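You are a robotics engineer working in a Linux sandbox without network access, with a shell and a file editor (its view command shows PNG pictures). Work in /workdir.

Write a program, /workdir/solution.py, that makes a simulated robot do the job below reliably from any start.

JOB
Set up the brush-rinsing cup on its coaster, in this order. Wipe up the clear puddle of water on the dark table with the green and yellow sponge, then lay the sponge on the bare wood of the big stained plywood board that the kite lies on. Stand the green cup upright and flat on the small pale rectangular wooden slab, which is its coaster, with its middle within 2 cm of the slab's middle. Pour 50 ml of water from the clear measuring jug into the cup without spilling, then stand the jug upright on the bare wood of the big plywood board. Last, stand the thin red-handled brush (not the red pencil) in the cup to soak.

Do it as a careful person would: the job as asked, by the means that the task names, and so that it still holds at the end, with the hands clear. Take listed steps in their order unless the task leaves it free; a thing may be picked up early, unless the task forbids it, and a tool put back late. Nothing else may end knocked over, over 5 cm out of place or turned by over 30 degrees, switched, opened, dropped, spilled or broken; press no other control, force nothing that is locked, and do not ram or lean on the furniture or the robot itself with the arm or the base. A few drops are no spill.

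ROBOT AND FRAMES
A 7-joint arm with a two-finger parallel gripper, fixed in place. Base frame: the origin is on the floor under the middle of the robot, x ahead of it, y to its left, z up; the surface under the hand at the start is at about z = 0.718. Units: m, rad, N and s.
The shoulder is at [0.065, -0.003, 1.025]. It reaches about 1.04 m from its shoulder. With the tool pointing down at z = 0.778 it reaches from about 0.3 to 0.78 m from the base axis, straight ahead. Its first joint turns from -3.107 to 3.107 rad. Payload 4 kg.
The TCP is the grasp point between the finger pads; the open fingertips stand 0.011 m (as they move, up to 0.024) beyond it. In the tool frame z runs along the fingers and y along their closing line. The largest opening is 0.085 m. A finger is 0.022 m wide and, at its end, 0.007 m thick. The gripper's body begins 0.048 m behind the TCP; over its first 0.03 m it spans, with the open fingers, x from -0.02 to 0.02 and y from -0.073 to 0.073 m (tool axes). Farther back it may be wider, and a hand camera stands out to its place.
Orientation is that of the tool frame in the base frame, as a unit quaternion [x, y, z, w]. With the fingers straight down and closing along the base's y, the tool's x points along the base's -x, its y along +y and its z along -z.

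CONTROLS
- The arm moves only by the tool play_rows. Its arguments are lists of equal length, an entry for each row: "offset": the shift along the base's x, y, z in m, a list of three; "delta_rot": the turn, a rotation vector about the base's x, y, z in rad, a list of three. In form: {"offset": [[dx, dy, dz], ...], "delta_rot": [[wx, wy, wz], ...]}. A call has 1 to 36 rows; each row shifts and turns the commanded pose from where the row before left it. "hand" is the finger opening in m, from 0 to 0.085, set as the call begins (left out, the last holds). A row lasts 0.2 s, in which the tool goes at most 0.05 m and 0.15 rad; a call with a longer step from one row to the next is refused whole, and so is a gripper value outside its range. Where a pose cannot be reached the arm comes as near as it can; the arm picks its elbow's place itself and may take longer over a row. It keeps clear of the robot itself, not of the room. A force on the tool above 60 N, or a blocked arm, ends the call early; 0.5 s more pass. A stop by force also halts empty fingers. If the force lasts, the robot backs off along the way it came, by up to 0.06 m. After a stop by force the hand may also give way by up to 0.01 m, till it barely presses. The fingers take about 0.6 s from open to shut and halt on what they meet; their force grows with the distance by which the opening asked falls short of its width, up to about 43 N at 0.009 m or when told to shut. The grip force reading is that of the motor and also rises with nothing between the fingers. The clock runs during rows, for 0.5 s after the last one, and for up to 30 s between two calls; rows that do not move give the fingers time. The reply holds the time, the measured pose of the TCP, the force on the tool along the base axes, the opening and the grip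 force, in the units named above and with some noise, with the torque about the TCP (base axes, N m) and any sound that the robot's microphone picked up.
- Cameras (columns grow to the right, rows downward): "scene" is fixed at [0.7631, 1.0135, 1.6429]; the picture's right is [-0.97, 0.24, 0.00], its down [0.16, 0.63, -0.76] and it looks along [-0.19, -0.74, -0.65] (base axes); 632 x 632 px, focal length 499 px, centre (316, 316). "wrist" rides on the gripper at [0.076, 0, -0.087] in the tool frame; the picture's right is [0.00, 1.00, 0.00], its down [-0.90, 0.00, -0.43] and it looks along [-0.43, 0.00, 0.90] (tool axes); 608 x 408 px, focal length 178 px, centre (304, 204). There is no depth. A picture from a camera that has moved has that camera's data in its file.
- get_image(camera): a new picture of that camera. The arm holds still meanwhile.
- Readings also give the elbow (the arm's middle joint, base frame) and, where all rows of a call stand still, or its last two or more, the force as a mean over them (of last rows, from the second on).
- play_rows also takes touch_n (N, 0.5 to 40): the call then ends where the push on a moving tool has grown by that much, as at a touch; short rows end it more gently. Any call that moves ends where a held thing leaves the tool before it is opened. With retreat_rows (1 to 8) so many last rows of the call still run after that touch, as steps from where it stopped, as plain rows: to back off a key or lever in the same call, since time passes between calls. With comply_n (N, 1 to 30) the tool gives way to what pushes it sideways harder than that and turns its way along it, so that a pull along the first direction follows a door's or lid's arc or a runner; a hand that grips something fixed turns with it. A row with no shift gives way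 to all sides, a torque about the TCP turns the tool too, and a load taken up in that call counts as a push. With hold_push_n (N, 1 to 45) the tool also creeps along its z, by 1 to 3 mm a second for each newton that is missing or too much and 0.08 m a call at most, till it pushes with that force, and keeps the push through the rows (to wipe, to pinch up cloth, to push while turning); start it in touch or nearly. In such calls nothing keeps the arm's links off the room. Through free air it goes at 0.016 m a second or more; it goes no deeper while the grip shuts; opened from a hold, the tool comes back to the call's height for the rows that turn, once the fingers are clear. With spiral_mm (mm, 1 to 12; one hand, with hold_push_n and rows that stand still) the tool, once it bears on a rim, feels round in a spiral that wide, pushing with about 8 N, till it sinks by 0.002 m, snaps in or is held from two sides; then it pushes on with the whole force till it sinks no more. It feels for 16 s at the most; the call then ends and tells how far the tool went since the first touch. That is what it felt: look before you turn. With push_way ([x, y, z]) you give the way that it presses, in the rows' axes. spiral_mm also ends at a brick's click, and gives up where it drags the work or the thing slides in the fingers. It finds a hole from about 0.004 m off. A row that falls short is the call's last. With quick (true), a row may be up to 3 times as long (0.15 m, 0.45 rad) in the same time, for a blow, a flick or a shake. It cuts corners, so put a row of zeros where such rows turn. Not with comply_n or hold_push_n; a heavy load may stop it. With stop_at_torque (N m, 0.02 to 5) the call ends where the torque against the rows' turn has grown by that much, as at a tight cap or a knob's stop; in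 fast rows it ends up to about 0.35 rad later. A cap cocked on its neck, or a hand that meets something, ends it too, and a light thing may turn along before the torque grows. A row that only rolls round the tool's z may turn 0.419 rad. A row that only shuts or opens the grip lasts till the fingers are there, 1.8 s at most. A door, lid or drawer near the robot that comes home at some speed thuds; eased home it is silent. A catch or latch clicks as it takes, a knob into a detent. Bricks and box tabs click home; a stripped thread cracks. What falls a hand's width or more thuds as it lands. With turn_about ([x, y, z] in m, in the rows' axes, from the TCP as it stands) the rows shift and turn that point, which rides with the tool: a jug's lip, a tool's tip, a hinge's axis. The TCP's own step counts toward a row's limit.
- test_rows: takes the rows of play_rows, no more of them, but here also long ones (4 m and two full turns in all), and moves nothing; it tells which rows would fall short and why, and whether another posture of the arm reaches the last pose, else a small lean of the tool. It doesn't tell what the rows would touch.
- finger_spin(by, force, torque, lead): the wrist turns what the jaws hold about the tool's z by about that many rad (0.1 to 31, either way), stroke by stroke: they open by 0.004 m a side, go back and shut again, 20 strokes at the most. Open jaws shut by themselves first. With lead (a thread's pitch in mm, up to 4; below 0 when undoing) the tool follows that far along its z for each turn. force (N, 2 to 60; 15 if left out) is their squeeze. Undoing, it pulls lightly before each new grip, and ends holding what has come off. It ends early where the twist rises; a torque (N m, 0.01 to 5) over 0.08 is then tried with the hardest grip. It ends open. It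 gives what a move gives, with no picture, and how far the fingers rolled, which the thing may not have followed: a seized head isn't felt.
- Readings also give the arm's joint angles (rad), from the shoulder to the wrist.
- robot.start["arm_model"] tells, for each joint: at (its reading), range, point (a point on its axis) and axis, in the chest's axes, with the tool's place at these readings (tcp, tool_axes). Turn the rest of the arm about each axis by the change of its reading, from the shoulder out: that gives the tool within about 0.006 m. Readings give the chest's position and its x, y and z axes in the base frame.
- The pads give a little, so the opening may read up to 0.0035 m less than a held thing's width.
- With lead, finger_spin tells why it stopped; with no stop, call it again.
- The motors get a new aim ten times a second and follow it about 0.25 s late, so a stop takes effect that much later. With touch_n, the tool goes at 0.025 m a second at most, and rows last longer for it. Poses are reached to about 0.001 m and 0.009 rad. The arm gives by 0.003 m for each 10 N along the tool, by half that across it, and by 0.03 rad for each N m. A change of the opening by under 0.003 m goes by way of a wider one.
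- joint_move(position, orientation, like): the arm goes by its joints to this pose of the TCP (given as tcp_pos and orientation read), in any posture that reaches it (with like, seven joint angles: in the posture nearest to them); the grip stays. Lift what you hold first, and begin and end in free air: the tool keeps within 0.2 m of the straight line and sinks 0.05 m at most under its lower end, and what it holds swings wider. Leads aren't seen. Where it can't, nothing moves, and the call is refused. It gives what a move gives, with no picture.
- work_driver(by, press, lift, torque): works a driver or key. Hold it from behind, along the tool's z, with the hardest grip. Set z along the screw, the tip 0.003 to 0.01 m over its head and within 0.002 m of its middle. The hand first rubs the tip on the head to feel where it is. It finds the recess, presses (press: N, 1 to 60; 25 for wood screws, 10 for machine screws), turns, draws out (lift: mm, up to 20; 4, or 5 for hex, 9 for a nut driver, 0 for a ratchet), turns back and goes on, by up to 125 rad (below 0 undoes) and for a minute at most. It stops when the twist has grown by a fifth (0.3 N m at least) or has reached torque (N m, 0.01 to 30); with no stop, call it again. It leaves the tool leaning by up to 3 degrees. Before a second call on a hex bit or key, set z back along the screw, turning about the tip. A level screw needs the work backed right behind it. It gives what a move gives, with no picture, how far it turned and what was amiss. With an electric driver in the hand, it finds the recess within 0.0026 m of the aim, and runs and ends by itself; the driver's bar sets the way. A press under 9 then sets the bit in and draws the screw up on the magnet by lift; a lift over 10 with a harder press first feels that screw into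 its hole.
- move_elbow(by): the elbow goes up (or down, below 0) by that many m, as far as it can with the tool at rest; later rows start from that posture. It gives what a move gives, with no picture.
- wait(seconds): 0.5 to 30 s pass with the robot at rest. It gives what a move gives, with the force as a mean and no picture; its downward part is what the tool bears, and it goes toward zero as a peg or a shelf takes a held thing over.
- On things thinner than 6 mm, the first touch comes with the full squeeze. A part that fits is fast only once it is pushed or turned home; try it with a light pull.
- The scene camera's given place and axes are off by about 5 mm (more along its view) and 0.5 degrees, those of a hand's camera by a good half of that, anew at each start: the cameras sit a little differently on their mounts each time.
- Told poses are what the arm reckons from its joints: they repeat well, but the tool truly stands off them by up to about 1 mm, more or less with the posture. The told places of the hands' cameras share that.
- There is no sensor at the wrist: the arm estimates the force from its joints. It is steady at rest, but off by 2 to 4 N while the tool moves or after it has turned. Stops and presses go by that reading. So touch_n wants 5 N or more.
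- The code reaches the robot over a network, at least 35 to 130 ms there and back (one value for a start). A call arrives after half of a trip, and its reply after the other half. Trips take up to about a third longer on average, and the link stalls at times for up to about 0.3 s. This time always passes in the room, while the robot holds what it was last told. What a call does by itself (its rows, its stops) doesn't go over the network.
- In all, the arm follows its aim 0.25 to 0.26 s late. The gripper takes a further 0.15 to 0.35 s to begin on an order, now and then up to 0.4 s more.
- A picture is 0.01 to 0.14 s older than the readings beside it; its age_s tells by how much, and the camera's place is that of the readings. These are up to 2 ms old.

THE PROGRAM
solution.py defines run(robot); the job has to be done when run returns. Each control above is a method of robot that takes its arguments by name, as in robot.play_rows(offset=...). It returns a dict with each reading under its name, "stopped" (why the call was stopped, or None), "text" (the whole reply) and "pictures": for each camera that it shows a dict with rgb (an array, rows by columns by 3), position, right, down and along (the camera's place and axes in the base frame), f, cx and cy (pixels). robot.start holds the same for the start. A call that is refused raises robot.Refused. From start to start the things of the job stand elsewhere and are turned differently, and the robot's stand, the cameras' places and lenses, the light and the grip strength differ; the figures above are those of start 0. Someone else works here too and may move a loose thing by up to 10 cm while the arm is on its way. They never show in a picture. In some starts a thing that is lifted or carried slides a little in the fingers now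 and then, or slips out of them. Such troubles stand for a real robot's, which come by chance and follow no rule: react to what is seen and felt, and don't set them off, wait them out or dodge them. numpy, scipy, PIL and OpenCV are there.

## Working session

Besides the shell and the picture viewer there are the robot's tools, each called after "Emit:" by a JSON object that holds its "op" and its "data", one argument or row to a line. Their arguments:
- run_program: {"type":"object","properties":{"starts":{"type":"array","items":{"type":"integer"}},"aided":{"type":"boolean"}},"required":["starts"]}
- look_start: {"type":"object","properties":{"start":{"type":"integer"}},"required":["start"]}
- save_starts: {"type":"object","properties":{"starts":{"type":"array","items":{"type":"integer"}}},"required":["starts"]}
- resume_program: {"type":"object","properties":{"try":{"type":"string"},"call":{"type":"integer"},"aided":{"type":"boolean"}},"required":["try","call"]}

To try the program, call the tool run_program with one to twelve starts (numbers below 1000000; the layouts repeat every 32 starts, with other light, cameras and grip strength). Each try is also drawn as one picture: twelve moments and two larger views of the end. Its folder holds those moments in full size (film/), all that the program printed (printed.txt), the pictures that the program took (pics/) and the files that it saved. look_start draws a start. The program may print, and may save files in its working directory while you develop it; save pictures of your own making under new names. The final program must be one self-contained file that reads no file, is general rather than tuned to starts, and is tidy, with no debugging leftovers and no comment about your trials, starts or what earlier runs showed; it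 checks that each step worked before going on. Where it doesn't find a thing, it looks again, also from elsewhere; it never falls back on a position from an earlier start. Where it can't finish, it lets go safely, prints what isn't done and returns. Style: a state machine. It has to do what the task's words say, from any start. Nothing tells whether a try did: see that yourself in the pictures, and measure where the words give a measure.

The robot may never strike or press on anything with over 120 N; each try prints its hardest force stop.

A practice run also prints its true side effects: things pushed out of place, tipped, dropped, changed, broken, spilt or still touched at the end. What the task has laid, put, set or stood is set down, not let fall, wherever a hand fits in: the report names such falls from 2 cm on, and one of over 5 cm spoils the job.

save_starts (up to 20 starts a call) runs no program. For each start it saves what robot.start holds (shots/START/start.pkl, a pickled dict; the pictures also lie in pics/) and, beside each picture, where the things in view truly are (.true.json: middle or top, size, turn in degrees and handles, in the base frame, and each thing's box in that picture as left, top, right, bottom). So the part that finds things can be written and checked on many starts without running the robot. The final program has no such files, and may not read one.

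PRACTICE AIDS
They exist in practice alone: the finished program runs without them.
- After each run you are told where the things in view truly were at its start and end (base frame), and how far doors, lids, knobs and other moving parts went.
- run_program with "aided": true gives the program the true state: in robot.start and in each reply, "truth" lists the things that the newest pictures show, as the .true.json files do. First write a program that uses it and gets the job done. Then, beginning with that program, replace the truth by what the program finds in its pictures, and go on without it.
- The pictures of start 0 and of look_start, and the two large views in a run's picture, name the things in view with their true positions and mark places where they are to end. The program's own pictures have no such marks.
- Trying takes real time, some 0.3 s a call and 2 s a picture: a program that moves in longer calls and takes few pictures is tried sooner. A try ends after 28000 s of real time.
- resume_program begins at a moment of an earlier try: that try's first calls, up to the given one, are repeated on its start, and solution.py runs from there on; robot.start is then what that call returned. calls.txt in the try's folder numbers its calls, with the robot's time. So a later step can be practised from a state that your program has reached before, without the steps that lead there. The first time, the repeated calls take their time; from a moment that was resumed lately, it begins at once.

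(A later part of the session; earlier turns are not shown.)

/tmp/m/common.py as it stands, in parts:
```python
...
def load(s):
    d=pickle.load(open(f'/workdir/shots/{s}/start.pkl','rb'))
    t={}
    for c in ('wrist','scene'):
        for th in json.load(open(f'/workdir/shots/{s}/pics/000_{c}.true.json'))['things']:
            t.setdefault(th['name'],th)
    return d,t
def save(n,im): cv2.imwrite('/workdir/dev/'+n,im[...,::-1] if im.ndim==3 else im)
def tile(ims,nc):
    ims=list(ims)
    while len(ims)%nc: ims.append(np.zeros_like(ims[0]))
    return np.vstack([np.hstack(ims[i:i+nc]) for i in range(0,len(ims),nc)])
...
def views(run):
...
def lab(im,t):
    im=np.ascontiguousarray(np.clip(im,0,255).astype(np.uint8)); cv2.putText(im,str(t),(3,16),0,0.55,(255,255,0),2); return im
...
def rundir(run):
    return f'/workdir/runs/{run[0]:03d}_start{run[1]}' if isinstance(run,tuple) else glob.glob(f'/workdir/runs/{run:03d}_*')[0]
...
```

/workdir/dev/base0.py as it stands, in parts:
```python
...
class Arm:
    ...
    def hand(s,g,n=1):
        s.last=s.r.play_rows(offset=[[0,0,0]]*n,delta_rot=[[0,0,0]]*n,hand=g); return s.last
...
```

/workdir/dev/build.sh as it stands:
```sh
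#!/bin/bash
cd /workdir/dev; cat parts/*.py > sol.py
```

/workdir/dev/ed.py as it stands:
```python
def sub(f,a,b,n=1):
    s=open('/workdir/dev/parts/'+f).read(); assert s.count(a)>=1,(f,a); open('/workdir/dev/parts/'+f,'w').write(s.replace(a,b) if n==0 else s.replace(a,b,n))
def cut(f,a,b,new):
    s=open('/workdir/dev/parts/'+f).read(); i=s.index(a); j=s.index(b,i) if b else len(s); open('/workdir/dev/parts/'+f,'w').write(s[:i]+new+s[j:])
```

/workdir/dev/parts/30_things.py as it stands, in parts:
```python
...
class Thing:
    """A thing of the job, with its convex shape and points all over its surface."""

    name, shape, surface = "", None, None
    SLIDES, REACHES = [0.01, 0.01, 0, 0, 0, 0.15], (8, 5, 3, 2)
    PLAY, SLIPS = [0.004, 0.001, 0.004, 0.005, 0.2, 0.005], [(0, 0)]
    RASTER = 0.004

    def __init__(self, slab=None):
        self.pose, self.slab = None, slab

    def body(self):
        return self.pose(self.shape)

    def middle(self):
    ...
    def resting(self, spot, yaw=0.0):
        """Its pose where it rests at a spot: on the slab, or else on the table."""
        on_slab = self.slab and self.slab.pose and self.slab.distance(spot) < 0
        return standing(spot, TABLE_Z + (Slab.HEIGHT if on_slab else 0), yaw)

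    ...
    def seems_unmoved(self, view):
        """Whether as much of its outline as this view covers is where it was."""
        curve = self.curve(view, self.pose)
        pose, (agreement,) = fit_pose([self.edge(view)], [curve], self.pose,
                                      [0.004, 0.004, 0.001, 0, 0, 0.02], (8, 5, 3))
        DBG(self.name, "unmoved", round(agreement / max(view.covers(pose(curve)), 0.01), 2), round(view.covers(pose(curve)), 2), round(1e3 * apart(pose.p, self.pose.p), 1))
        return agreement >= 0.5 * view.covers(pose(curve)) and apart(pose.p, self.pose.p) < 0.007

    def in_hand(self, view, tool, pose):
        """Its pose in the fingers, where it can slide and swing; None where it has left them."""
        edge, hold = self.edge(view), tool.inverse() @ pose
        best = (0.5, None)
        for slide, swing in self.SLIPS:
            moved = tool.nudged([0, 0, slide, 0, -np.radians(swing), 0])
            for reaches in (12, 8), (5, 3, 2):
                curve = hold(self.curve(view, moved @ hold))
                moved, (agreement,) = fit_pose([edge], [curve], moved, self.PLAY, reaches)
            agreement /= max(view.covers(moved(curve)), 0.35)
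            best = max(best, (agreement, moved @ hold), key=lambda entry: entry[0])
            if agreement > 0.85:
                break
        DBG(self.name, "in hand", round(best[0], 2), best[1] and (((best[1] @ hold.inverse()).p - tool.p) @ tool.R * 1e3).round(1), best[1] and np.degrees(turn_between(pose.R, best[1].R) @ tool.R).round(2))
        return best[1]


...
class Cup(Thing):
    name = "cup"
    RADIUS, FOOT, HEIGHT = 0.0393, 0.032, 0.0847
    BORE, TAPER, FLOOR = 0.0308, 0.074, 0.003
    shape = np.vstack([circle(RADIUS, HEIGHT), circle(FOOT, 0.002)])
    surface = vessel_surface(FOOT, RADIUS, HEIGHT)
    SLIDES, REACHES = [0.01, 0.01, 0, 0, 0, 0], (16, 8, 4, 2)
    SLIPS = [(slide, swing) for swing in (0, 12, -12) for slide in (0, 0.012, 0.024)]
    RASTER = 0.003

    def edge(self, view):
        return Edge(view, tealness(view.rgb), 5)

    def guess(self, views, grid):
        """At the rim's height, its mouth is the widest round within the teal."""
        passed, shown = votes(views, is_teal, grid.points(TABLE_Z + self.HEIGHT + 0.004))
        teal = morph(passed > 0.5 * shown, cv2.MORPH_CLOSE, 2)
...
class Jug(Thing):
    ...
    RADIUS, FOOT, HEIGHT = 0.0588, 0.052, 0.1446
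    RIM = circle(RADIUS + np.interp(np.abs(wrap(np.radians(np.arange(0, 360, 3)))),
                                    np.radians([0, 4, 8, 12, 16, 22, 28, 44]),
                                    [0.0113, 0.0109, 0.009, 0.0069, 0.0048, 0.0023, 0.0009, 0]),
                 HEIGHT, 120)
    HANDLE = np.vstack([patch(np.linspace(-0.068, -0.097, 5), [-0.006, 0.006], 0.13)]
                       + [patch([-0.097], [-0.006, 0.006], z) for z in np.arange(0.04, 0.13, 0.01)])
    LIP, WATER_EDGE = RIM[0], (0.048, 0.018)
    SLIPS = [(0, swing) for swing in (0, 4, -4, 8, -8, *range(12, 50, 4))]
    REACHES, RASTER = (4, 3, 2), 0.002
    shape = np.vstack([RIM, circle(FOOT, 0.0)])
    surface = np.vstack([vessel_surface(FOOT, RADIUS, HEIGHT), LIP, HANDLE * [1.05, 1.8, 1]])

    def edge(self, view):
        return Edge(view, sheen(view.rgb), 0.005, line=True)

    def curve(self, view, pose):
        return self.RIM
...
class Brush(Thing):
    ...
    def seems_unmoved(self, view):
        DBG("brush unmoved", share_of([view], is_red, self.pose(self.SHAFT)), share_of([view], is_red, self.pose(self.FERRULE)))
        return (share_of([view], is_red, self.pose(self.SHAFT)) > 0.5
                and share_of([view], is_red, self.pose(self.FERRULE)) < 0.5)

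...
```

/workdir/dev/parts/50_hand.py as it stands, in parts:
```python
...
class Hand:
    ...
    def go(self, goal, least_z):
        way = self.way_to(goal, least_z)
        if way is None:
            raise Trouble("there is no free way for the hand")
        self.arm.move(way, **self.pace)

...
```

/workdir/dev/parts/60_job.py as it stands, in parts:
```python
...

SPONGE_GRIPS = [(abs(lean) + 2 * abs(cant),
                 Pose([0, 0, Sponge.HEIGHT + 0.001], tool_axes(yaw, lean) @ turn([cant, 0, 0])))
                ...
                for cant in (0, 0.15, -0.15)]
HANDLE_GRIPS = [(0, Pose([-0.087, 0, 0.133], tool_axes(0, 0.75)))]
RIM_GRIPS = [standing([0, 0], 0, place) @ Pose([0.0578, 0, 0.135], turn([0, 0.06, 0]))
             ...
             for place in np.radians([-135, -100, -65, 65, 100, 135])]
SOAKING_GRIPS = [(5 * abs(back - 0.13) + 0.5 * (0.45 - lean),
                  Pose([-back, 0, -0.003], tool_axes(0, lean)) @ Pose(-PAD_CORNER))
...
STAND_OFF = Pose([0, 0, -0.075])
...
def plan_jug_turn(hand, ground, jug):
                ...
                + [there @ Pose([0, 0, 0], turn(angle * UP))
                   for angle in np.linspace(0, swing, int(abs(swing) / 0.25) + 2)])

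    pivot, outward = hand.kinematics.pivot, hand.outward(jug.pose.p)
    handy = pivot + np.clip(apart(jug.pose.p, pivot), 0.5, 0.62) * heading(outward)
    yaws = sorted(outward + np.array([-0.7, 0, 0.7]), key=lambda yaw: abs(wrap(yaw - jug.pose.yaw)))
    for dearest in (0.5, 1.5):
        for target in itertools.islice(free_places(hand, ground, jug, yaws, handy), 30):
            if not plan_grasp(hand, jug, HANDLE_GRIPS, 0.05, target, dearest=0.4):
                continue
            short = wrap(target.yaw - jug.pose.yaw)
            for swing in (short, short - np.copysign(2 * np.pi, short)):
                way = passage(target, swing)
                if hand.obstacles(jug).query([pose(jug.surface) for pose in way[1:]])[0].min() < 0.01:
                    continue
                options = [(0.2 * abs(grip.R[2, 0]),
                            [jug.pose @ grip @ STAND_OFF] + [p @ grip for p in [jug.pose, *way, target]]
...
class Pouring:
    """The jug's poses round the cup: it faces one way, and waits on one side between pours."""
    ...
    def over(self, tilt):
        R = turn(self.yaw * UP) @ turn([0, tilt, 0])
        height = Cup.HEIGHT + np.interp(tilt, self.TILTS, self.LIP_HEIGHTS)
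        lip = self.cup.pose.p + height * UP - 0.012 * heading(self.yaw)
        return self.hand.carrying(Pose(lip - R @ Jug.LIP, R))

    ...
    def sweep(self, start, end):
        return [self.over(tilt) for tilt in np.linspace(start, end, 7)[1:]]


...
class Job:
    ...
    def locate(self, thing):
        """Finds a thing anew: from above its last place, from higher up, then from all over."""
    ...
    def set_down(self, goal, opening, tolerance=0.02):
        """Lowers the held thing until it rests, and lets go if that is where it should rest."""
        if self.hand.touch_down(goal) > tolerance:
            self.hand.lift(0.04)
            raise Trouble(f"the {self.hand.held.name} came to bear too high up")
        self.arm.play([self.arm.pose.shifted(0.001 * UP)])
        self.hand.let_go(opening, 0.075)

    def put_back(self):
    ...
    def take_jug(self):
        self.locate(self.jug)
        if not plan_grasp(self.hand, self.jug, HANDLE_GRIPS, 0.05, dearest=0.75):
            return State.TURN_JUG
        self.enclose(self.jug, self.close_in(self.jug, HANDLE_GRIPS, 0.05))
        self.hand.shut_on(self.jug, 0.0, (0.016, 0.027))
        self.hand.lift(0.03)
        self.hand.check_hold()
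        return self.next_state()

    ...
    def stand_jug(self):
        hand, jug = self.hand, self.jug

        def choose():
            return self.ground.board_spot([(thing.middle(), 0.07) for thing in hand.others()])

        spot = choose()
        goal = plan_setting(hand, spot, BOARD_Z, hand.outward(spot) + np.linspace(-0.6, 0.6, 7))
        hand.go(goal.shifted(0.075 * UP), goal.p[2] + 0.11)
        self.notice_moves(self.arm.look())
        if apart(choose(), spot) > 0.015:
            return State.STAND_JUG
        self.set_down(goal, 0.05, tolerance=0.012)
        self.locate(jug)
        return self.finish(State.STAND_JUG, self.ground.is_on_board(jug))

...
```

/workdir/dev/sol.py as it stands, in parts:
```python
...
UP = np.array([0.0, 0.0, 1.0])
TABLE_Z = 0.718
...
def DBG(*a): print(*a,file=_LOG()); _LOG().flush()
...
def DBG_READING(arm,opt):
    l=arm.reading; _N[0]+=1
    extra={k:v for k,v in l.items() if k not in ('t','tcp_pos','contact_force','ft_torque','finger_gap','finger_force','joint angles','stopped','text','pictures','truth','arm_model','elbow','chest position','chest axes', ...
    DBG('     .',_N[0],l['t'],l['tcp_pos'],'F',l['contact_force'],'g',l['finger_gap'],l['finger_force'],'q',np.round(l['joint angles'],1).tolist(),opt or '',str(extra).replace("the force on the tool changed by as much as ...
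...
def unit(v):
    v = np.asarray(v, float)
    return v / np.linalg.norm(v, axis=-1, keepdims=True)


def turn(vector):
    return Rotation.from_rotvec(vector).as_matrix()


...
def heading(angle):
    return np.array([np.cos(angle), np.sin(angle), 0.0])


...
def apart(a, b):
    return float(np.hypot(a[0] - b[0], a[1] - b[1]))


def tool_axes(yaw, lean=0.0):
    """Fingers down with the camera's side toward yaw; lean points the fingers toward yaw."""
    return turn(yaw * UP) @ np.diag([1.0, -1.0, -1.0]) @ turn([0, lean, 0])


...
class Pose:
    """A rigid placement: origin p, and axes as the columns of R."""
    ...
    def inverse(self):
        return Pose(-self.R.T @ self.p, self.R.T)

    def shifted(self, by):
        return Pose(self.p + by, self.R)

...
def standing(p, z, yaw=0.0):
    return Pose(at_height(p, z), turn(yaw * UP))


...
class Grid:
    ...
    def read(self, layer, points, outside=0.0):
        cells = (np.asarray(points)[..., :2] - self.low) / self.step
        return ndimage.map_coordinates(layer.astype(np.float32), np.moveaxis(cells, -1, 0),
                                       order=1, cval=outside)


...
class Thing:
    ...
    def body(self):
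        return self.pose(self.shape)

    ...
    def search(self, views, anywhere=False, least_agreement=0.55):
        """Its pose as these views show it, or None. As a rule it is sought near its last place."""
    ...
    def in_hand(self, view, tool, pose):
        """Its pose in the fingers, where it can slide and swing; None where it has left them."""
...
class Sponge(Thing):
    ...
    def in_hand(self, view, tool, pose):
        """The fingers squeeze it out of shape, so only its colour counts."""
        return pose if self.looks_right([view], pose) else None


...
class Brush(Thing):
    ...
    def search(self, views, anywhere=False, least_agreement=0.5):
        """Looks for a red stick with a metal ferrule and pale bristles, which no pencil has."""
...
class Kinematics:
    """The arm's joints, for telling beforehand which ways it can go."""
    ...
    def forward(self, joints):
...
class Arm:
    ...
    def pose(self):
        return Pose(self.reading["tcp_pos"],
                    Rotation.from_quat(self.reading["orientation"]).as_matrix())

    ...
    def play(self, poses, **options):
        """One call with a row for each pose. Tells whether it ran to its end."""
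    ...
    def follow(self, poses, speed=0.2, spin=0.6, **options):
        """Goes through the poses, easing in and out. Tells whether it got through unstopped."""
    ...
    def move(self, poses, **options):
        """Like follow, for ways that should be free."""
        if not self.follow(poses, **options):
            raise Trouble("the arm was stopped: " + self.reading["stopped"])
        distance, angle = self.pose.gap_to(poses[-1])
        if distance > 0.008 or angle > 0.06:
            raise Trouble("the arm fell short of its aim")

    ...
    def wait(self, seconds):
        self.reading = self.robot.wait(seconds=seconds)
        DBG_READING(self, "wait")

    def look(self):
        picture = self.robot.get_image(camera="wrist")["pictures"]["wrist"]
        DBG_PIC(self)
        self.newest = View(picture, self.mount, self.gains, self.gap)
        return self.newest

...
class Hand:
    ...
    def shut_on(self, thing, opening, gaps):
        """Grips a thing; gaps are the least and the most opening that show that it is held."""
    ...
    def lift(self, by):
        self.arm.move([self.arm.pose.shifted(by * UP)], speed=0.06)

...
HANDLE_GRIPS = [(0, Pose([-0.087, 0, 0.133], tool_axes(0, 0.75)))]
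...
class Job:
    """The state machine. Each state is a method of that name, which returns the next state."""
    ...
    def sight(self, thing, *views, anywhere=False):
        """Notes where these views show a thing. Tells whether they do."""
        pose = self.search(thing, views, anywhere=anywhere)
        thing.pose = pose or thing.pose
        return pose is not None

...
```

View /workdir/dev/a.png

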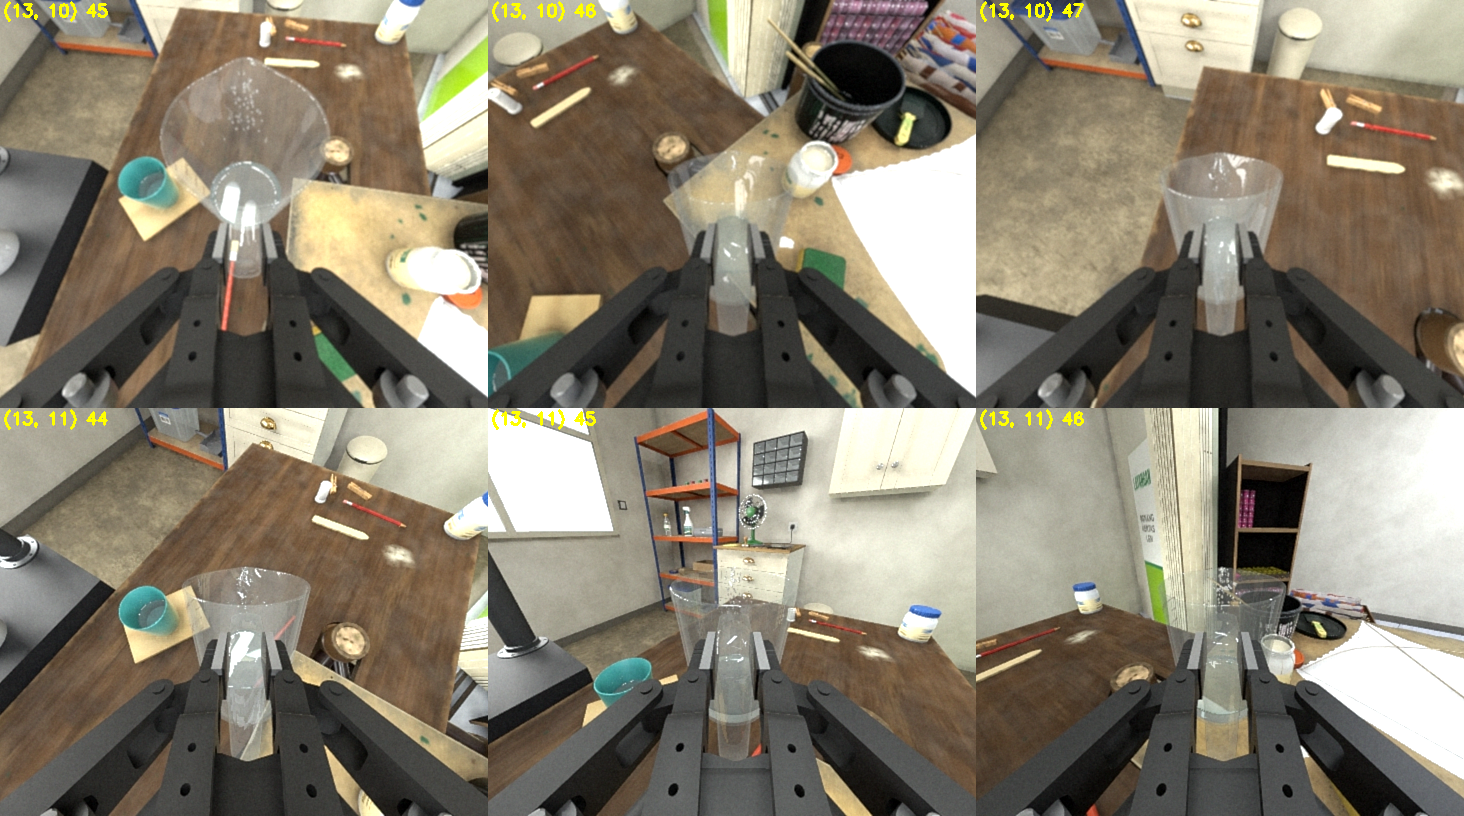

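```bash
cd /workdir/dev; for r in 010_start0 010_start20 010_start3 010_start5 011_start13 011_start7 012_start19 012_start7 012_start8; do echo "$r: $(grep -h 'g 0.02[12]' ../runs/$r/log.txt | sed 's/.* g \(0.02[0-9]*\) \([0-9.]*\) .*/\2/' | sed -n 3p) N  $(grep -h "jug in hand" ../runs/$r/log.txt | sed 's/\[ */[/g; s/  */ /g; s/jug in hand \([0-9.]*\) \[\([^ ]*\) [^ ]* \([^] ]*\) *\] \[[^ ]* \([^ ]*\).*/\4 \2 \3/' | awk '{if($1>2.3||$1<-2.3) printf "#%d:%s(%s,%s) ",NR,$1,$2,$3}')"; done
for s in 10 11; do sed -n '/== TURN_JUG/,/== POUR/p' ../runs/013_start$s/log.txt | grep -v "pic\|^jug (\|^cup (\|^slab\|^spon\|^brush\|easiest" | sed 's/np.float64//g; s/  */ /g' | cut -c1-130 | sed -n '5,30p'; done; grep -B3 -A1 "near the robot" ../runs/013_start45/log.txt | cut -c1-150 | head -5
```

```text
010_start0: 42.7 N  #2:-3.21(-0.0003,0.0012) 
010_start20: 43.3 N  
010_start3: 21.1 N  
010_start5: 24.2 N  
011_start13: 38.1 N  
011_start7: 33.8 N  
012_start19: 37.9 N  #3:-9.68(0.0004,0.0002) 
012_start7: 33.9 N  
012_start8: 37.4 N  #13:-6.9(0.0003,0.0016) 
jug unmoved 0.74 0.73 0.4
 . 87 155.8 [0.3483, 0.5247, 0.8531] F [-0.9, -0.6, -0.3] g 0.0349 0.1 q [0.9, 0.9, -0.5, 1.1, 0.4, 1.2, 0.9] {'touch_n': 8} 
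jug unmoved 0.7 0.66 1.0
 . 89 157.3 [0.3482, 0.5249, 0.854] F [-0.4, -1.1, -1.0] g 0.0051 26.0 q [0.9, 0.9, -0.5, 1.1, 0.4, 1.2, 1.0] {'hand': 0.0} 
 . 90 159.1 [0.3485, 0.5254, 0.8889] F [-1.2, -0.2, -4.0] g 0.0051 26.5 q [0.9, 0.9, -0.5, 1.0, 0.3, 1.3, 1.0] 
 . 91 163.3 [0.3523, 0.4199, 0.8883] F [1.2, -1.2, -3.0] g 0.0051 25.8 q [0.8, 0.6, -0.2, 1.5, 0.1, 1.0, 0.0] 
 . 92 166.3 [0.352, 0.4202, 0.8542] F [-0.2, 0.4, -1.8] g 0.0051 26.0 q [0.8, 0.7, -0.2, 1.5, 0.1, 0.9, 0.0] {'touch_n': 6} {'stop
touch 0.0002
 . 93 167.1 [0.3518, 0.4194, 0.8546] F [-0.1, 0.6, -1.5] g 0.0051 26.3 q [0.8, 0.7, -0.2, 1.5, 0.1, 0.9, 0.0] 
 . 94 168.3 [0.3517, 0.4198, 0.855] F [-0.6, -0.1, 0.5] g 0.0349 0.1 q [0.8, 0.7, -0.2, 1.5, 0.1, 0.9, 0.0] {'hand': 0.035} 
 . 95 170.7 [0.3558, 0.4171, 0.9299] F [0.2, 0.0, -1.3] g 0.0349 0.1 q [0.8, 0.6, -0.2, 1.4, 0.1, 1.1, 0.0] 
== TAKE_JUG 170.7
 . 96 172.4 [0.2594, 0.3712, 0.9982] F [0.0, 1.1, -0.7] g 0.0349 0.1 q [0.9, 0.3, -0.3, 1.7, 0.1, 1.1, -0.1] 
 . 98 174.0 [0.2602, 0.3711, 0.9976] F [-0.5, 0.2, 0.2] g 0.0499 0.1 q [0.9, 0.3, -0.3, 1.7, 0.1, 1.1, -0.1] {'hand': 0.05} 
 . 99 177.2 [0.3309, 0.314, 0.9063] F [-1.6, -1.2, 0.8] g 0.0499 0.1 q [-0.4, 0.7, -1.0, 2.2, -0.4, 0.4, 1.7] 
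 . 101 179.0 [0.3292, 0.3343, 0.8835] F [-0.4, -1.2, -0.2] g 0.0499 0.0 q [-0.3, 0.8, -1.0, 2.2, -0.4, 0.3, 1.7] 
jug unmoved 0.89 1.0 0.7
 . 103 181.5 [0.3227, 0.3632, 0.8516] F [-1.2, 0.3, 1.5] g 0.0499 0.1 q [-0.2, 0.9, -0.9, 2.2, -0.4, 0.2, 1.7] {'touch_n': 8} 
jug unmoved 0.92 1.0 0.4
 . 105 183.5 [0.3227, 0.3631, 0.8516] F [-0.1, 0.5, 1.9] g 0.0218 27.6 q [-0.2, 0.9, -0.9, 2.2, -0.4, 0.2, 1.7] {'hand': 0.0} 
 . 106 185.3 [0.3227, 0.3635, 0.8819] F [-1.3, 0.7, -2.8] g 0.0218 27.7 q [-0.2, 0.8, -1.0, 2.1, -0.4, 0.2, 1.6] 
jug in hand 0.93 [ 0.3 0.2 -0.6] [-0.11 -0.82 0.28]
== POUR 185.3
jug unmoved 0.85 0.74 0.6
 . 86 153.9 [0.385, 0.561, 0.853] F [0.8, -0.4, -1.7] g 0.0355 0.1 q [1.0, 1.0, -0.2, 0.8, 0.1, 1.4, 1.2] {'touch_n': 8} 
jug unmoved 0.68 0.65 0.7
 . 88 155.1 [0.3847, 0.5609, 0.8529] F [0.1, -1.2, -1.9] g 0.0053 18.5 q [1.0, 1.0, -0.2, 0.8, 0.1, 1.4, 1.2] {'hand': 0.0} 
 . 89 156.9 [0.3855, 0.5619, 0.8878] F [0.0, -1.8, -4.9] g 0.0053 18.3 q [1.0, 1.0, -0.2, 0.7, 0.1, 1.5, 1.2] 
 . 90 160.9 [0.3909, 0.4882, 0.8879] F [-0.5, -1.0, -3.4] g 0.0053 18.3 q [1.0, 0.8, 0.1, 1.2, -0.1, 1.2, 0.1] 
 . 91 164.1 [0.3913, 0.4899, 0.8534] F [0.6, -1.3, -1.7] g 0.0053 18.2 q [1.0, 0.8, 0.1, 1.2, -0.1, 1.1, 0.1] {'touch_n': 6} {'sto
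touch 0.0005
 . 92 164.8 [0.391, 0.4901, 0.8537] F [0.3, -1.0, -2.5] g 0.0053 18.2 q [1.0, 0.8, 0.1, 1.2, -0.1, 1.1, 0.1] 
 . 93 166.0 [0.3909, 0.4902, 0.8539] F [-1.0, -1.1, -0.7] g 0.0348 0.1 q [1.0, 0.8, 0.1, 1.2, -0.1, 1.1, 0.1] {'hand': 0.035} 
 . 94 168.3 [0.3946, 0.487, 0.9291] F [-0.4, 0.1, -0.8] g 0.0348 0.1 q [1.0, 0.8, 0.1, 1.1, -0.1, 1.3, 0.1] 
== TAKE_JUG 168.3
 . 95 170.1 [0.299, 0.443, 0.9979] F [0.5, -0.5, -0.7] g 0.0348 0.1 q [1.1, 0.4, 0.1, 1.5, -0.0, 1.1, 0.0] 
 . 97 171.5 [0.2992, 0.4431, 0.9976] F [0.3, 0.1, -0.4] g 0.0499 0.0 q [1.1, 0.4, 0.1, 1.5, -0.0, 1.1, 0.0] {'hand': 0.05} 
 . 98 174.5 [0.3759, 0.3868, 0.9057] F [1.7, 1.1, 1.5] g 0.0499 0.1 q [-0.1, 0.8, -0.9, 1.9, -0.3, 0.4, 1.5] 
 . 100 176.1 [0.3733, 0.4067, 0.8842] F [0.6, 2.0, 2.5] g 0.0499 0.1 q [-0.1, 0.8, -0.9, 1.9, -0.3, 0.4, 1.5] 
jug unmoved 0.97 1.0 0.5
 . 102 178.6 [0.3668, 0.4358, 0.8507] F [0.9, 0.4, -1.7] g 0.0499 0.0 q [0.0, 0.9, -0.9, 1.9, -0.3, 0.3, 1.5] {'touch_n': 8} 
jug unmoved 0.92 1.0 0.2
 . 104 180.3 [0.3665, 0.4357, 0.8505] F [1.0, -0.8, -1.4] g 0.0216 19.6 q [0.0, 0.9, -0.9, 1.9, -0.3, 0.3, 1.5] {'hand': 0.0} 
 . 105 182.1 [0.3665, 0.436, 0.8811] F [2.7, 0.2, -4.9] g 0.0216 20.3 q [0.0, 0.8, -0.9, 1.9, -0.3, 0.3, 1.5] 
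jug in hand 0.98 [ 2.9 1. -3.1] [ 0.23 -17.1 -0.33]
== POUR 182.1
     . 135 252.8 [0.2632, 0.2631, 0.9722] F [2.8, -0.8, -4.1] g 0.0217 36.0 q [1.4, 0.7, 1.4, 1.7, -0.7, 1.8, 0.1] wait 
     . 136 256.4 [0.2254, 0.2626, 0.9755] F [4.8, -0.6, -5.6] g 0.0217 35.6 q [1.9, 0.6, 1.7, 1.9, -0.7, 1.6, -0.0]  
     . 137 258.0 [0.2256, 0.2627, 0.975] F [4.4, -1.0, -5.9] g 0.0217 36.2 q [1.9, 0.6, 1.7, 1.9, -0.7, 1.6, -0.0] wait 
     . 138 259.4 [0.2185, 0.2631, 0.9786] F [4.8, -1.0, -3.1] g 0.0217 35.5 q [2.0, 0.6, 1.7, 2.0, -0.7, 1.5, -0.0]  {'stops so far': 1, 'stopped in r
PRINT Could not pour 50 ml into the cup: the arm was stopped: stopped in row 5: the arm was blocked (arm near the robot's body); the commanded pose is
```

```bash
cd /workdir/dev; sed -n '101,107p' ../runs/013_start11/calls.txt | cut -c1-110; cat > mkexp.py <<'E'
"""mkexp.py run start body.py : solution.py = sol.py + a resumed Job + body"""
import sys,json,numpy as np
from common import *
r,s=int(sys.argv[1]),int(sys.argv[2])
d=pickle.load(open(f'/workdir/shots/{s}/start.pkl','rb')); m=json.load(open(rundir((r,s))+'/picmeta.json'))[-1]
def L(x): return {k:L(v) for k,v in x.items()} if isinstance(x,dict) else np.asarray(x).tolist()
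open('/workdir/solution.py','w').write(open('sol.py').read()+f'''
def resumed(robot):
    pic=robot.get_image(camera="wrist"); w=robot.wait(seconds=0.5)
    robot.start.update(w); robot.start['pictures']=pic['pictures']; robot.start['arm_model']={L(d['arm_model'])}
    j=Job(robot); j.arm.mount=np.array({m['mount']}); j.arm.gains=np.array({m['gains']}); return j
'''+open(sys.argv[3]).read())
E
cat > x1.py <<'E'
def run(robot):
    j=resumed(robot); arm,hand,jug=j.arm,j.hand,j.jug
    g=arm.pose; p=g@HANDLE_GRIPS[0][1].inverse(); jug.pose=standing(p.p,TABLE_Z,p.yaw)
    for grip in [HANDLE_GRIPS[0][1]]*3+[Pose([-0.087,0,0.133],tool_axes(0,1.0)),Pose([-0.095,0,0.115],tool_axes(0,0.45))]:
        DBG('== grip',grip.p)
        g=jug.pose@grip; arm.move([g],speed=.03,spin=.3)
        hand.shut_on(jug,0.0,(0.016,0.027)); hand.lift(0.03); jug.in_hand(arm.look(),arm.pose,arm.pose@hand.hold)
        for k in range(2):
            arm.play([g.shifted(.045*UP),g.shifted(.03*UP)]*3 if k else [arm.pose]*10); jug.in_hand(arm.look(),arm.pose,arm.pose@hand.hold)
        arm.follow([g.shifted(.001*UP)],speed=.02,touch_n=14); arm.grip(.05); hand.held=None; arm.wait(1)
        j.sight(jug,arm.look())
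    r=robot.move_elbow(by=0.3); arm.reading=r; DBG_READING(arm,'elbow')
E
python mkexp.py 13 11 x1.py
```

```text
101 176.2 s get_image
102 178.6 s play_rows
103 178.7 s get_image
104 180.3 s play_rows
105 182.1 s play_rows
106 182.2 s get_image
107 188.1 s play_rows
```

Emit:
{"op": "resume_program", "data": {
  "try": "013_start11",
  "call": 103
}}

```text
start 11: the program ran to its end; ended at 260 s after 63 calls; force stops 0; side effects: none; picture: runs/014_start11/film.png
truly, at the start (base frame, m): sponge middle [0.377, -0.066, 0.734]; plywood work board top [0.91, -0.03, 0.72], turned -90.0 degrees; rinse cup middle [0.32, 0.4, 0.761], turned -90.0 degrees; dye sample board middle [0.339, 0.213, 0.722], turned 148.0 degrees; measuring jug middle [0.357, 0.522, 0.79], turned -1.0 degrees; glue brush middle [0.553, 0.279, 0.721], turned -102.0 degrees
truly, at the end (base frame, m): sponge middle [0.699, 0.005, 0.736]; plywood work board top [0.91, -0.03, 0.72], turned -90.0 degrees; rinse cup middle [0.339, 0.212, 0.77], turned -89.0 degrees; dye sample board middle [0.339, 0.213, 0.722], turned 148.0 degrees; measuring jug middle [0.357, 0.492, 0.79], turned -72.0 degrees; glue brush middle [0.553, 0.279, 0.721], turned -102.0 degrees; bamboo paper folder middle [0.57, 0.645, 0.721], turned 3.0 degrees; thread spool middle [0.485, 0.72, 0.739], turned -90.0 degrees; clothes peg middle [0.495, 0.79, 0.723], turned -70.0 degrees; pencil middle [0.63, 0.74, 0.722], turned -2.0 degrees; clothes peg middle [0.57, 0.8, 0.723], turned -20.0 degrees
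```

```bash
cd /workdir/dev; grep "==\|in hand\|^jug (\|hand': 0.0}\|touch_n\|elbow" ../runs/014_start11/log.txt | sed 's/np.float64//g; s/  */ /g' | cut -c1-125
```

```text
== grip [-0.087 0. 0.133]
 . 2 182.9 [0.3664, 0.4369, 0.8507] F [1.3, -0.4, -1.0] g 0.0216 19.6 q [0.0, 0.9, -0.8, 1.9, -0.3, 0.3, 1.5] {'hand': 0.0} 
jug in hand 0.95 [ 3.4 0.5 -3. ] [ 0.82 -17.28 -0.15]
jug in hand 0.97 [ 3.4 0.4 -3. ] [ 0.73 -17.24 -0.09]
jug in hand 0.95 [ 3.4 0.6 -2.6] [ 0.86 -17.39 -0.21]
 . 9 192.0 [0.3671, 0.4358, 0.8532] F [0.3, -3.7, 0.8] g 0.0216 20.1 q [0.0, 0.9, -0.9, 1.9, -0.3, 0.3, 1.5] {'touch_n': 14} 
jug ((0.85), [0.3473, 0.5172, 0.718], (104.6), True) ((0.85), [0.3473, 0.5172, 0.718], (104.6), True)
== grip [-0.087 0. 0.133]
 . 14 197.9 [0.3689, 0.434, 0.8501] F [0.3, -1.6, -1.4] g 0.0216 19.8 q [0.0, 0.9, -0.8, 1.9, -0.3, 0.3, 1.5] {'hand': 0.0} 
jug in hand 0.95 [ 3. 1.2 -3. ] [ 0.36 -16.27 -0.28]
jug in hand 0.97 [ 2.9 1.3 -2.8] [ 0.37 -16.3 -0.38]
jug in hand 0.96 [ 3.1 1.5 -2.9] [ 0.33 -16.79 -0.38]
 . 21 207.0 [0.3699, 0.4327, 0.8531] F [0.0, -3.3, 1.4] g 0.0216 19.7 q [0.0, 0.9, -0.9, 1.9, -0.2, 0.3, 1.5] {'touch_n': 14}
jug ((0.85), [0.3489, 0.513, 0.718], (105.6), True) ((0.84), [0.3489, 0.513, 0.718], (105.6), True)
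== grip [-0.087 0. 0.133]
 . 26 213.4 [0.3724, 0.4296, 0.8498] F [0.2, -3.0, 0.5] g 0.0216 20.0 q [0.0, 0.9, -0.8, 1.9, -0.2, 0.3, 1.5] {'hand': 0.0} 
jug in hand 0.94 [ 3. 2. -3.3] [ 4.200e-01 -1.718e+01 1.000e-02]
jug in hand 0.92 [ 3. 2. -3.3] [ 0.42 -17.16 0.06]
jug in hand 0.94 [ 2.7 1.1 -3.3] [ 0.49 -17.6 0.06]
 . 33 222.5 [0.3721, 0.4291, 0.8534] F [1.1, -2.5, 3.0] g 0.0216 19.4 q [-0.0, 0.9, -0.9, 1.9, -0.2, 0.3, 1.5] {'touch_n': 14
jug ((0.83), [0.351, 0.5077, 0.718], (106.8), True) ((0.85), [0.351, 0.5077, 0.718], (106.8), True)
== grip [-0.087 0. 0.133]
 . 38 229.2 [0.3756, 0.4249, 0.8489] F [0.7, 1.3, 0.6] g 0.0216 20.1 q [-0.2, 1.2, -1.1, 1.9, -0.2, 0.3, 1.7] {'hand': 0.0} 
jug in hand 0.92 [ 3.9 0.8 -2.2] [ 0.37 -13.21 0.11]
jug in hand 0.96 [ 4. 0.7 -2.2] [ 0.36 -13.21 0.07]
jug in hand 0.97 [ 3.8 0.8 -1.9] [ 0.3 -14.29 0.02]
 . 45 238.1 [0.3767, 0.4239, 0.8518] F [-0.9, -0.5, 0.7] g 0.0216 19.4 q [-0.2, 1.2, -1.1, 1.9, -0.1, 0.3, 1.7] {'touch_n': 1
jug ((0.89), [0.3529, 0.5048, 0.718], (108.4), True) ((0.59), [0.353, 0.5046, 0.718], (-92.0), True)
== grip [-0.095 0. 0.115]
 . 50 246.0 [0.383, 0.4141, 0.8337] F [-0.8, -0.4, -0.6] g 0.0221 19.8 q [0.3, 0.8, -0.6, 1.8, -0.1, 0.5, 1.3] {'hand': 0.0} 
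jug in hand 0.86 [5.2 0.6 0.8] [ 0.39 -13.9 0.24]
jug in hand 0.82 [5.2 0.8 0.8] [ 0.47 -13.86 0.22]
jug in hand 0.82 [5.3 1.1 0.8] [ 0.16 -14.08 -0.15]
 . 57 255.7 [0.3827, 0.4145, 0.8337] F [1.3, 1.5, 1.9] g 0.0221 19.6 q [0.3, 0.8, -0.6, 1.8, -0.1, 0.5, 1.3] {'touch_n': 14} 
jug ((0.5), [0.3534, 0.5055, 0.718], (108.4), True) ((0.49), [0.3541, 0.5063, 0.718], (-111.7), True)
 . 61 260.3 [0.3827, 0.4142, 0.8337] F [1.4, 0.1, 0.5] g 0.0504 0.1 q [0.5, 0.7, -0.3, 1.8, -0.5, 0.6, 1.6] elbow {'out of re
```

```bash
cd /workdir/dev; grep "elbow" ../runs/014_start11/log.txt | cut -c100-420; cat > t8.py <<'E'
from common import *
import re,sys
from sol import *
def sag(K,q):
    _,P,A=K.forward(q); s,e,w=P[1],P[3],P[5]; a=unit(w-s); r=(e-s)-((e-s)@a)*a
    return np.linalg.norm(r)*np.sqrt(1-a[2]**2)-r[2], e[2], np.linalg.norm(w-s)
for d in sorted(glob.glob('/workdir/runs/'+sys.argv[1]+'*')):
    s=int(d.split('start')[1]); K=Kinematics(load(s%32)[0]); st=''; W={}
    for l in open(d+'/log.txt'):
        if l.startswith('=='): st=l.split()[1]
        m=re.search(r' q (\[.*?\])',l)
        if m:
            q=np.array(eval(m.group(1))); g,z,r=sag(K,q); W[st]=max(W.get(st,(0,)),(round(float(g),2),round(float(z),2)))
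    print(d[14:],' '.join(f'{k}:{v[0]}/{v[1]}' for k,v in W.items() if v[0]>.025))
E
python t8.py 01[23]; python -c "
from common import *
from sol import *
for s in range(32):
    d,t=load(s); K=Kinematics(d); j=t['measuring jug']; y=np.radians(j['yaw']); c=np.array(j['centre'])-.016*heading(y)
    print(s,round(min(apart(c+.058*heading(y+a),K.pivot) for a in(.52,-.52)),2),end='; ')
print(K.pivot, K.low.round(2),K.high.round(2))"
```

```text
5, 0.6, 1.6] elbow {'out of reach, approached as far as the arm can': 'row 1'}
012_start19 TAKE_JUG:0.06/1.32 POUR:0.11/1.26 STAND_JUG:0.1/1.26
012_start7 TAKE_JUG:0.06/1.32 POUR:0.07/1.29 STAND_JUG:0.12/1.25
012_start8 TAKE_JUG:0.06/1.32 POUR:0.08/1.29 STAND_JUG:0.05/1.35
013_start10 TAKE_JUG:0.07/1.32 POUR:0.04/1.32 STAND_JUG:0.04/1.35 RECOVER:0.31/0.82 PUT_BACK:0.31/0.82 GIVE_UP:0.27/0.78
013_start11 TAKE_JUG:0.06/1.29 POUR:0.08/1.06 STAND_JUG:0.44/0.78 RECOVER:0.21/0.85 GIVE_UP:0.18/0.85
013_start2 TAKE_JUG:0.06/1.29 POUR:0.07/1.32 STAND_JUG:0.05/1.32
013_start4 TAKE_JUG:0.22/1.17 POUR:0.3/1.09 STAND_JUG:0.2/1.17
013_start45 TAKE_JUG:0.11/1.28 POUR:0.27/1.13 RECOVER:0.07/1.37 PUT_BACK:0.25/1.13 STAND_JUG:0.17/1.21
013_start6 TAKE_JUG:0.04/1.34 POUR:0.08/1.34 STAND_JUG:0.03/1.31 SOAK_BRUSH:0.04/1.35
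0 0.66; 1 0.54; 2 0.7; 3 0.52; 4 0.56; 5 0.65; 6 0.61; 7 0.74; 8 0.7; 9 0.65; 10 0.54; 11 0.59; 12 0.56; 13 0.7; 14 0.67; 15 0.57; 16 0.73; 17 0.6; 18 0.57; 19 0.64; 20 0.68; 21 0.67; 22 0.6; 23 0.57; 24 0.59; 25 0.66; 26 0.62; 27 0.61; 28 0.55; 29 0.57; 30 0.67; 31 0.5; [5.99e-02 8.80e-05 0.00e+00] [-2.95 -2.1  -2.95  0.28 -2.95 -1.94 -2.95] [2.95 2.1  2.95 2.43 2.95 1.94 2.95]
```

```bash
cd /workdir/dev; cp -r parts parts_handle; cat > e1.py <<'E'
from ed import *
T='30_things.py'; J='60_job.py'; H='50_hand.py'
sub(T,'''    PLAY, SLIPS = [0.004, 0.001, 0.004, 0.005, 0.2, 0.005], [(0, 0)]
''','''    PLAY = [0.004, 0.001, 0.004, 0.005, 0.2, 0.005]
''')
sub(T,'for slide, swing in self.SLIPS:','for swing, slide in itertools.product((0, 10, -10), (0, 0.012, 0.024)):')
sub(T,'    SLIPS = [(slide, swing) for swing in (0, 12, -12) for slide in (0, 0.012, 0.024)]\n','')
sub(T,'    SLIPS = [(0, swing) for swing in (0, 4, -4, 8, -8, *range(12, 50, 4))]\n','')
cut(J,'HANDLE_GRIPS =','SOAKING_GRIPS','''RIM_GRIPS = [rim_grip(place, side, 0.135, lean) for lean in (0, 0.35, -0.35) for side in (1, -1)
             for place in (-135, -100, -65, 65, 100, 135)]
POURING_GRIPS = [(0, rim_grip(-150 * side, side, 0.118)) for side in (1, -1)]
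''')
sub(J,'SPONGE_GRIPS = ','''def rim_grip(degrees_from_spout, camera_side, height, lean=0.0):
    """A pinch on the jug's wall. Held by its narrow handle, the jug twists in a weak grip."""
    return (standing([0, 0], 0, np.radians(degrees_from_spout))
            @ Pose([0.0497, 0, 0], turn([0, 0.06, 0]))
            @ Pose([0, 0, height], tool_axes(camera_side * np.pi / 2, lean)))


SPONGE_GRIPS = ''')
sub(J,'HANDLE_GRIPS, 0.05','POURING_GRIPS, 0.035',0)
sub(J,'self.hand.shut_on(self.jug, 0.0, (0.016, 0.027))','self.hand.shut_on(self.jug, 0.0, (0.002, 0.012))')
sub(J,'self.set_down(goal, 0.05, tolerance=0.012)','self.set_down(goal, 0.035)')
E
python e1.py; sh build.sh; grep -n "== TAKE_JUG" -A2 ../runs/013_start11/log.txt | head -3 | cut -c1-100
cat > x1.py <<'E'
def run(robot):
    j=resumed(robot); arm,hand,jug,cup=j.arm,j.hand,j.jug,j.cup
    g=arm.pose; arm.move([g@STAND_OFF,(g@STAND_OFF).shifted(.08*UP)],speed=.08)
    jug.pose=standing([.346,.52],TABLE_Z,1.82); j.slab.pose=standing([.339,.213],TABLE_Z,np.radians(58)); cup.pose=cup.resting([.339,.212])
    j.locate(cup); j.take_jug()
    Pouring.LIP_HEIGHTS=[0.19,0.15,0.075,0.04,0.018,0.012]
    P=Pouring(hand,cup)
    hand.go(P.over(0),P.over(0).p[2]); t=0
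    for d in (0,25,35,45,56,64,35,0):
        arm.move(P.sweep(t,np.radians(d)),speed=.07,spin=.2); t=np.radians(d); arm.wait(1.5)
        v=arm.look(); DBG('tilt',d); jug.in_hand(v,arm.pose,arm.pose@hand.hold); cup.seems_unmoved(v)
    j.put_back()
E
python mkexp.py 13 11 x1.py
```

```text
153:== TAKE_JUG 141.6
154-     . 79 144.7 [0.2988, 0.4433, 0.998] F [-1.0, 1.0, 0.1] g 0.0852 0.0 q [1.1, 0.4, 0.1, 1.5, -
155-   pic 27
```

Emit:
{"op": "resume_program", "data": {
  "try": "013_start11",
  "call": 103
}}

```text
start 11: the program crashed; ended at 268 s after 50 calls; force stops 0; side effects: none; picture: runs/015_start11/film.png
truly, at the start (base frame, m): sponge middle [0.377, -0.066, 0.734]; plywood work board top [0.91, -0.03, 0.72], turned -90.0 degrees; rinse cup middle [0.32, 0.4, 0.761], turned -90.0 degrees; dye sample board middle [0.339, 0.213, 0.722], turned 148.0 degrees; measuring jug middle [0.357, 0.522, 0.79], turned -1.0 degrees; glue brush middle [0.553, 0.279, 0.721], turned -102.0 degrees
truly, at the end (base frame, m): sponge middle [0.699, 0.005, 0.736]; plywood work board top [0.91, -0.03, 0.72], turned -90.0 degrees; rinse cup middle [0.339, 0.212, 0.77], turned -89.0 degrees; dye sample board middle [0.339, 0.213, 0.722], turned 148.0 degrees; measuring jug middle [0.353, 0.477, 0.79], turned -68.0 degrees; glue brush middle [0.553, 0.279, 0.721], turned -102.0 degrees; bamboo paper folder middle [0.57, 0.645, 0.721], turned 3.0 degrees; thread spool middle [0.485, 0.72, 0.739], turned -90.0 degrees; clothes peg middle [0.495, 0.79, 0.723], turned -70.0 degrees; pencil middle [0.63, 0.74, 0.722], turned -2.0 degrees; clothes peg middle [0.57, 0.8, 0.723], turned -20.0 degrees
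Traceback (most recent call last):
  File "solution.py", line 2004, in run
    j.put_back()
    ~~~~~~~~~~^^
  File "solution.py", line 1689, in put_back
    self.locate(thing)
    ~~~~~~~~~~~^^^^^^^
  File "solution.py", line 1592, in locate
    for view, anywhere in views():
                          ~~~~~^^
  File "solution.py", line 1587, in views
    yield self.hand.look_down_on(thing.middle(), roll, higher), False
          ~~~~~~~~~~~~~~~~~~~~~~^^^^^^^^^^^^^^^^^^^^^^^^^^^^^^
  File "solution.py", line 1182, in look_down_on
    self.travel(goal)
    ~~~~~~~~~~~^^^^^^
  File "solution.py", line 1161, in travel
    self.rise()
    ~~~~~~~~~^^
  File "solution.py", line 1171, in rise
    raise Trouble("there is no free way up")
<run_path>.Trouble: there is no free way up
```

```bash
cd /workdir/dev; sed -n '/jug unmoved/,$p' ../runs/015_start11/log.txt | grep -v "wait\|easiest" | sed 's/np.float64//g; s/  */ /g' | cut -c1-125; python -c "
from common import *
V=views((15,11)); n=len(V); print(n)
save('a.png',tile([lab(V[i].rgb*1.2,i) for i in (n-11,n-10,n-8,n-7,n-6,n-5)],2))"
```

```text
jug unmoved 0.93 0.71 0.2
 . 12 199.4 [0.3828, 0.4796, 0.8357] F [0.9, -0.1, 0.6] g 0.0348 0.0 q [0.9, 0.8, -0.1, 1.3, 0.0, 1.0, -0.2] {'touch_n': 8} 
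 pic 4
jug unmoved 0.74 0.52 0.2
 . 14 200.7 [0.3829, 0.4797, 0.8361] F [0.8, 0.0, 0.2] g 0.0043 17.4 q [0.9, 0.8, -0.1, 1.3, 0.0, 1.0, -0.2] {'hand': 0.0} 
 . 15 202.5 [0.3833, 0.4799, 0.8662] F [0.1, -0.2, -2.7] g 0.0043 17.2 q [0.9, 0.8, -0.1, 1.3, 0.0, 1.1, -0.2] 
 pic 5
jug in hand 0.7 [-1.3 -1.4 1.6] [-0.51 -0.75 -0.31]
pouring 110.0 -1
 . 17 209.9 [0.4125, 0.098, 0.9767] F [0.7, -0.2, -4.2] g 0.0043 17.3 q [0.1, 0.2, -0.1, 1.8, -0.0, 1.1, 0.6] 
 . 18 211.3 [0.4127, 0.0977, 0.9769] F [1.0, -1.0, -3.5] g 0.0043 17.6 q [0.1, 0.2, -0.1, 1.8, -0.0, 1.1, 0.6] 
 pic 6
tilt 0
jug in hand 0.72 [ 1.5 -0. 0. ] [ 0.32 1.01 -0.5 ]
cup unmoved 0.79 1.0 1.1
 . 21 217.1 [0.4123, 0.0989, 0.9707] F [-1.5, -0.6, -3.2] g 0.0043 17.5 q [0.5, 0.3, -0.1, 1.9, 0.4, 1.2, 0.1] 
 pic 7
tilt 25
jug in hand 0.77 [ 0.7 -0.3 1.1] [0.67 1. 0.29]
cup unmoved 0.93 1.0 0.8
 . 24 221.7 [0.4102, 0.1056, 0.9534] F [-0.1, -0.8, -3.5] g 0.0043 17.4 q [0.6, 0.4, -0.1, 1.9, 0.6, 1.2, -0.2] 
 pic 8
tilt 35
jug in hand 0.64 [ 2.9 -0. 1.2] [ 0.69 1.92 -1.09]
cup unmoved 0.92 0.73 0.9
 . 27 226.4 [0.4075, 0.1144, 0.9414] F [-0.3, -1.9, -4.4] g 0.0043 17.1 q [0.8, 0.5, -0.1, 1.9, 0.7, 1.3, -0.3] 
 pic 9
tilt 45
jug in hand 0.5 None None
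cup unmoved 0.83 0.4 0.6
 . 30 231.1 [0.4013, 0.1278, 0.9351] F [-1.6, -1.5, -4.7] g 0.004 17.5 q [0.9, 0.6, -0.0, 1.8, 0.7, 1.4, -0.5] 
 pic 10
tilt 56
jug in hand 0.65 [-0.2 -0.3 3.6] [2.55 4.71 2.1 ]
cup unmoved 0.95 0.23 1.2
 . 33 235.5 [0.3978, 0.1405, 0.935] F [-0.5, -1.9, -4.1] g 0.004 16.9 q [1.0, 0.7, -0.0, 1.8, 0.7, 1.5, -0.6] 
 pic 11
tilt 64
jug in hand 0.65 [2.1 4.3 5.8] [5.67 5.41 1.39]
cup unmoved 1.0 0.18 0.4
 . 36 241.9 [0.4098, 0.1052, 0.9535] F [-0.9, -1.6, -4.5] g 0.0032 16.0 q [0.6, 0.4, -0.1, 1.9, 0.6, 1.2, -0.2] 
 pic 12
tilt 35
jug in hand 0.75 [-4.6 -3.4 7.9] [3.19 6.85 3.36]
cup unmoved 0.91 0.72 1.1
 . 39 248.8 [0.413, 0.0984, 0.977] F [0.2, 0.2, -2.1] g 0.0032 15.9 q [0.1, 0.2, -0.1, 1.8, -0.0, 1.1, 0.6] 
 pic 13
tilt 0
jug in hand 0.8 [-5.1 0.1 3.7] [1.78 5.88 4.33]
cup unmoved 0.73 1.0 3.5
 . 42 257.5 [0.3846, 0.4784, 0.9068] F [-1.1, -0.9, -0.7] g 0.0032 16.6 q [0.9, 0.7, -0.1, 1.3, 0.0, 1.1, -0.2] 
 pic 14
jug in hand 0.83 [-5.7 1.8 2.1] [1.29 5.2 4.55]
 . 44 259.6 [0.3878, 0.4856, 0.909] F [1.0, 0.0, -2.6] g 0.0032 16.4 q [0.9, 0.8, -0.2, 1.0, 0.1, 1.3, -0.2] 
 pic 15
jug in hand 0.76 [ 5.6 -18.7 28.6] [ 3.42 14.31 -2.12]
 . 46 264.8 [0.4007, 0.4772, 0.8499] F [-0.8, -1.0, -1.9] g 0.0032 16.1 q [0.9, 1.1, -0.1, 0.7, 0.1, 1.6, -0.2] {'touch_n': 6
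touch -0.0187
 . 47 265.9 [0.3996, 0.4766, 0.8487] F [-0.5, -0.2, -1.6] g 0.0329 0.0 q [0.9, 1.1, -0.1, 0.7, 0.1, 1.6, -0.2] {'hand': 0.033
 . 48 268.3 [0.4147, 0.4941, 0.9207] F [0.0, -0.4, -0.4] g 0.0329 0.1 q [0.9, 1.2, -0.1, 0.3, 0.1, 2.0, -0.2] 
16
```

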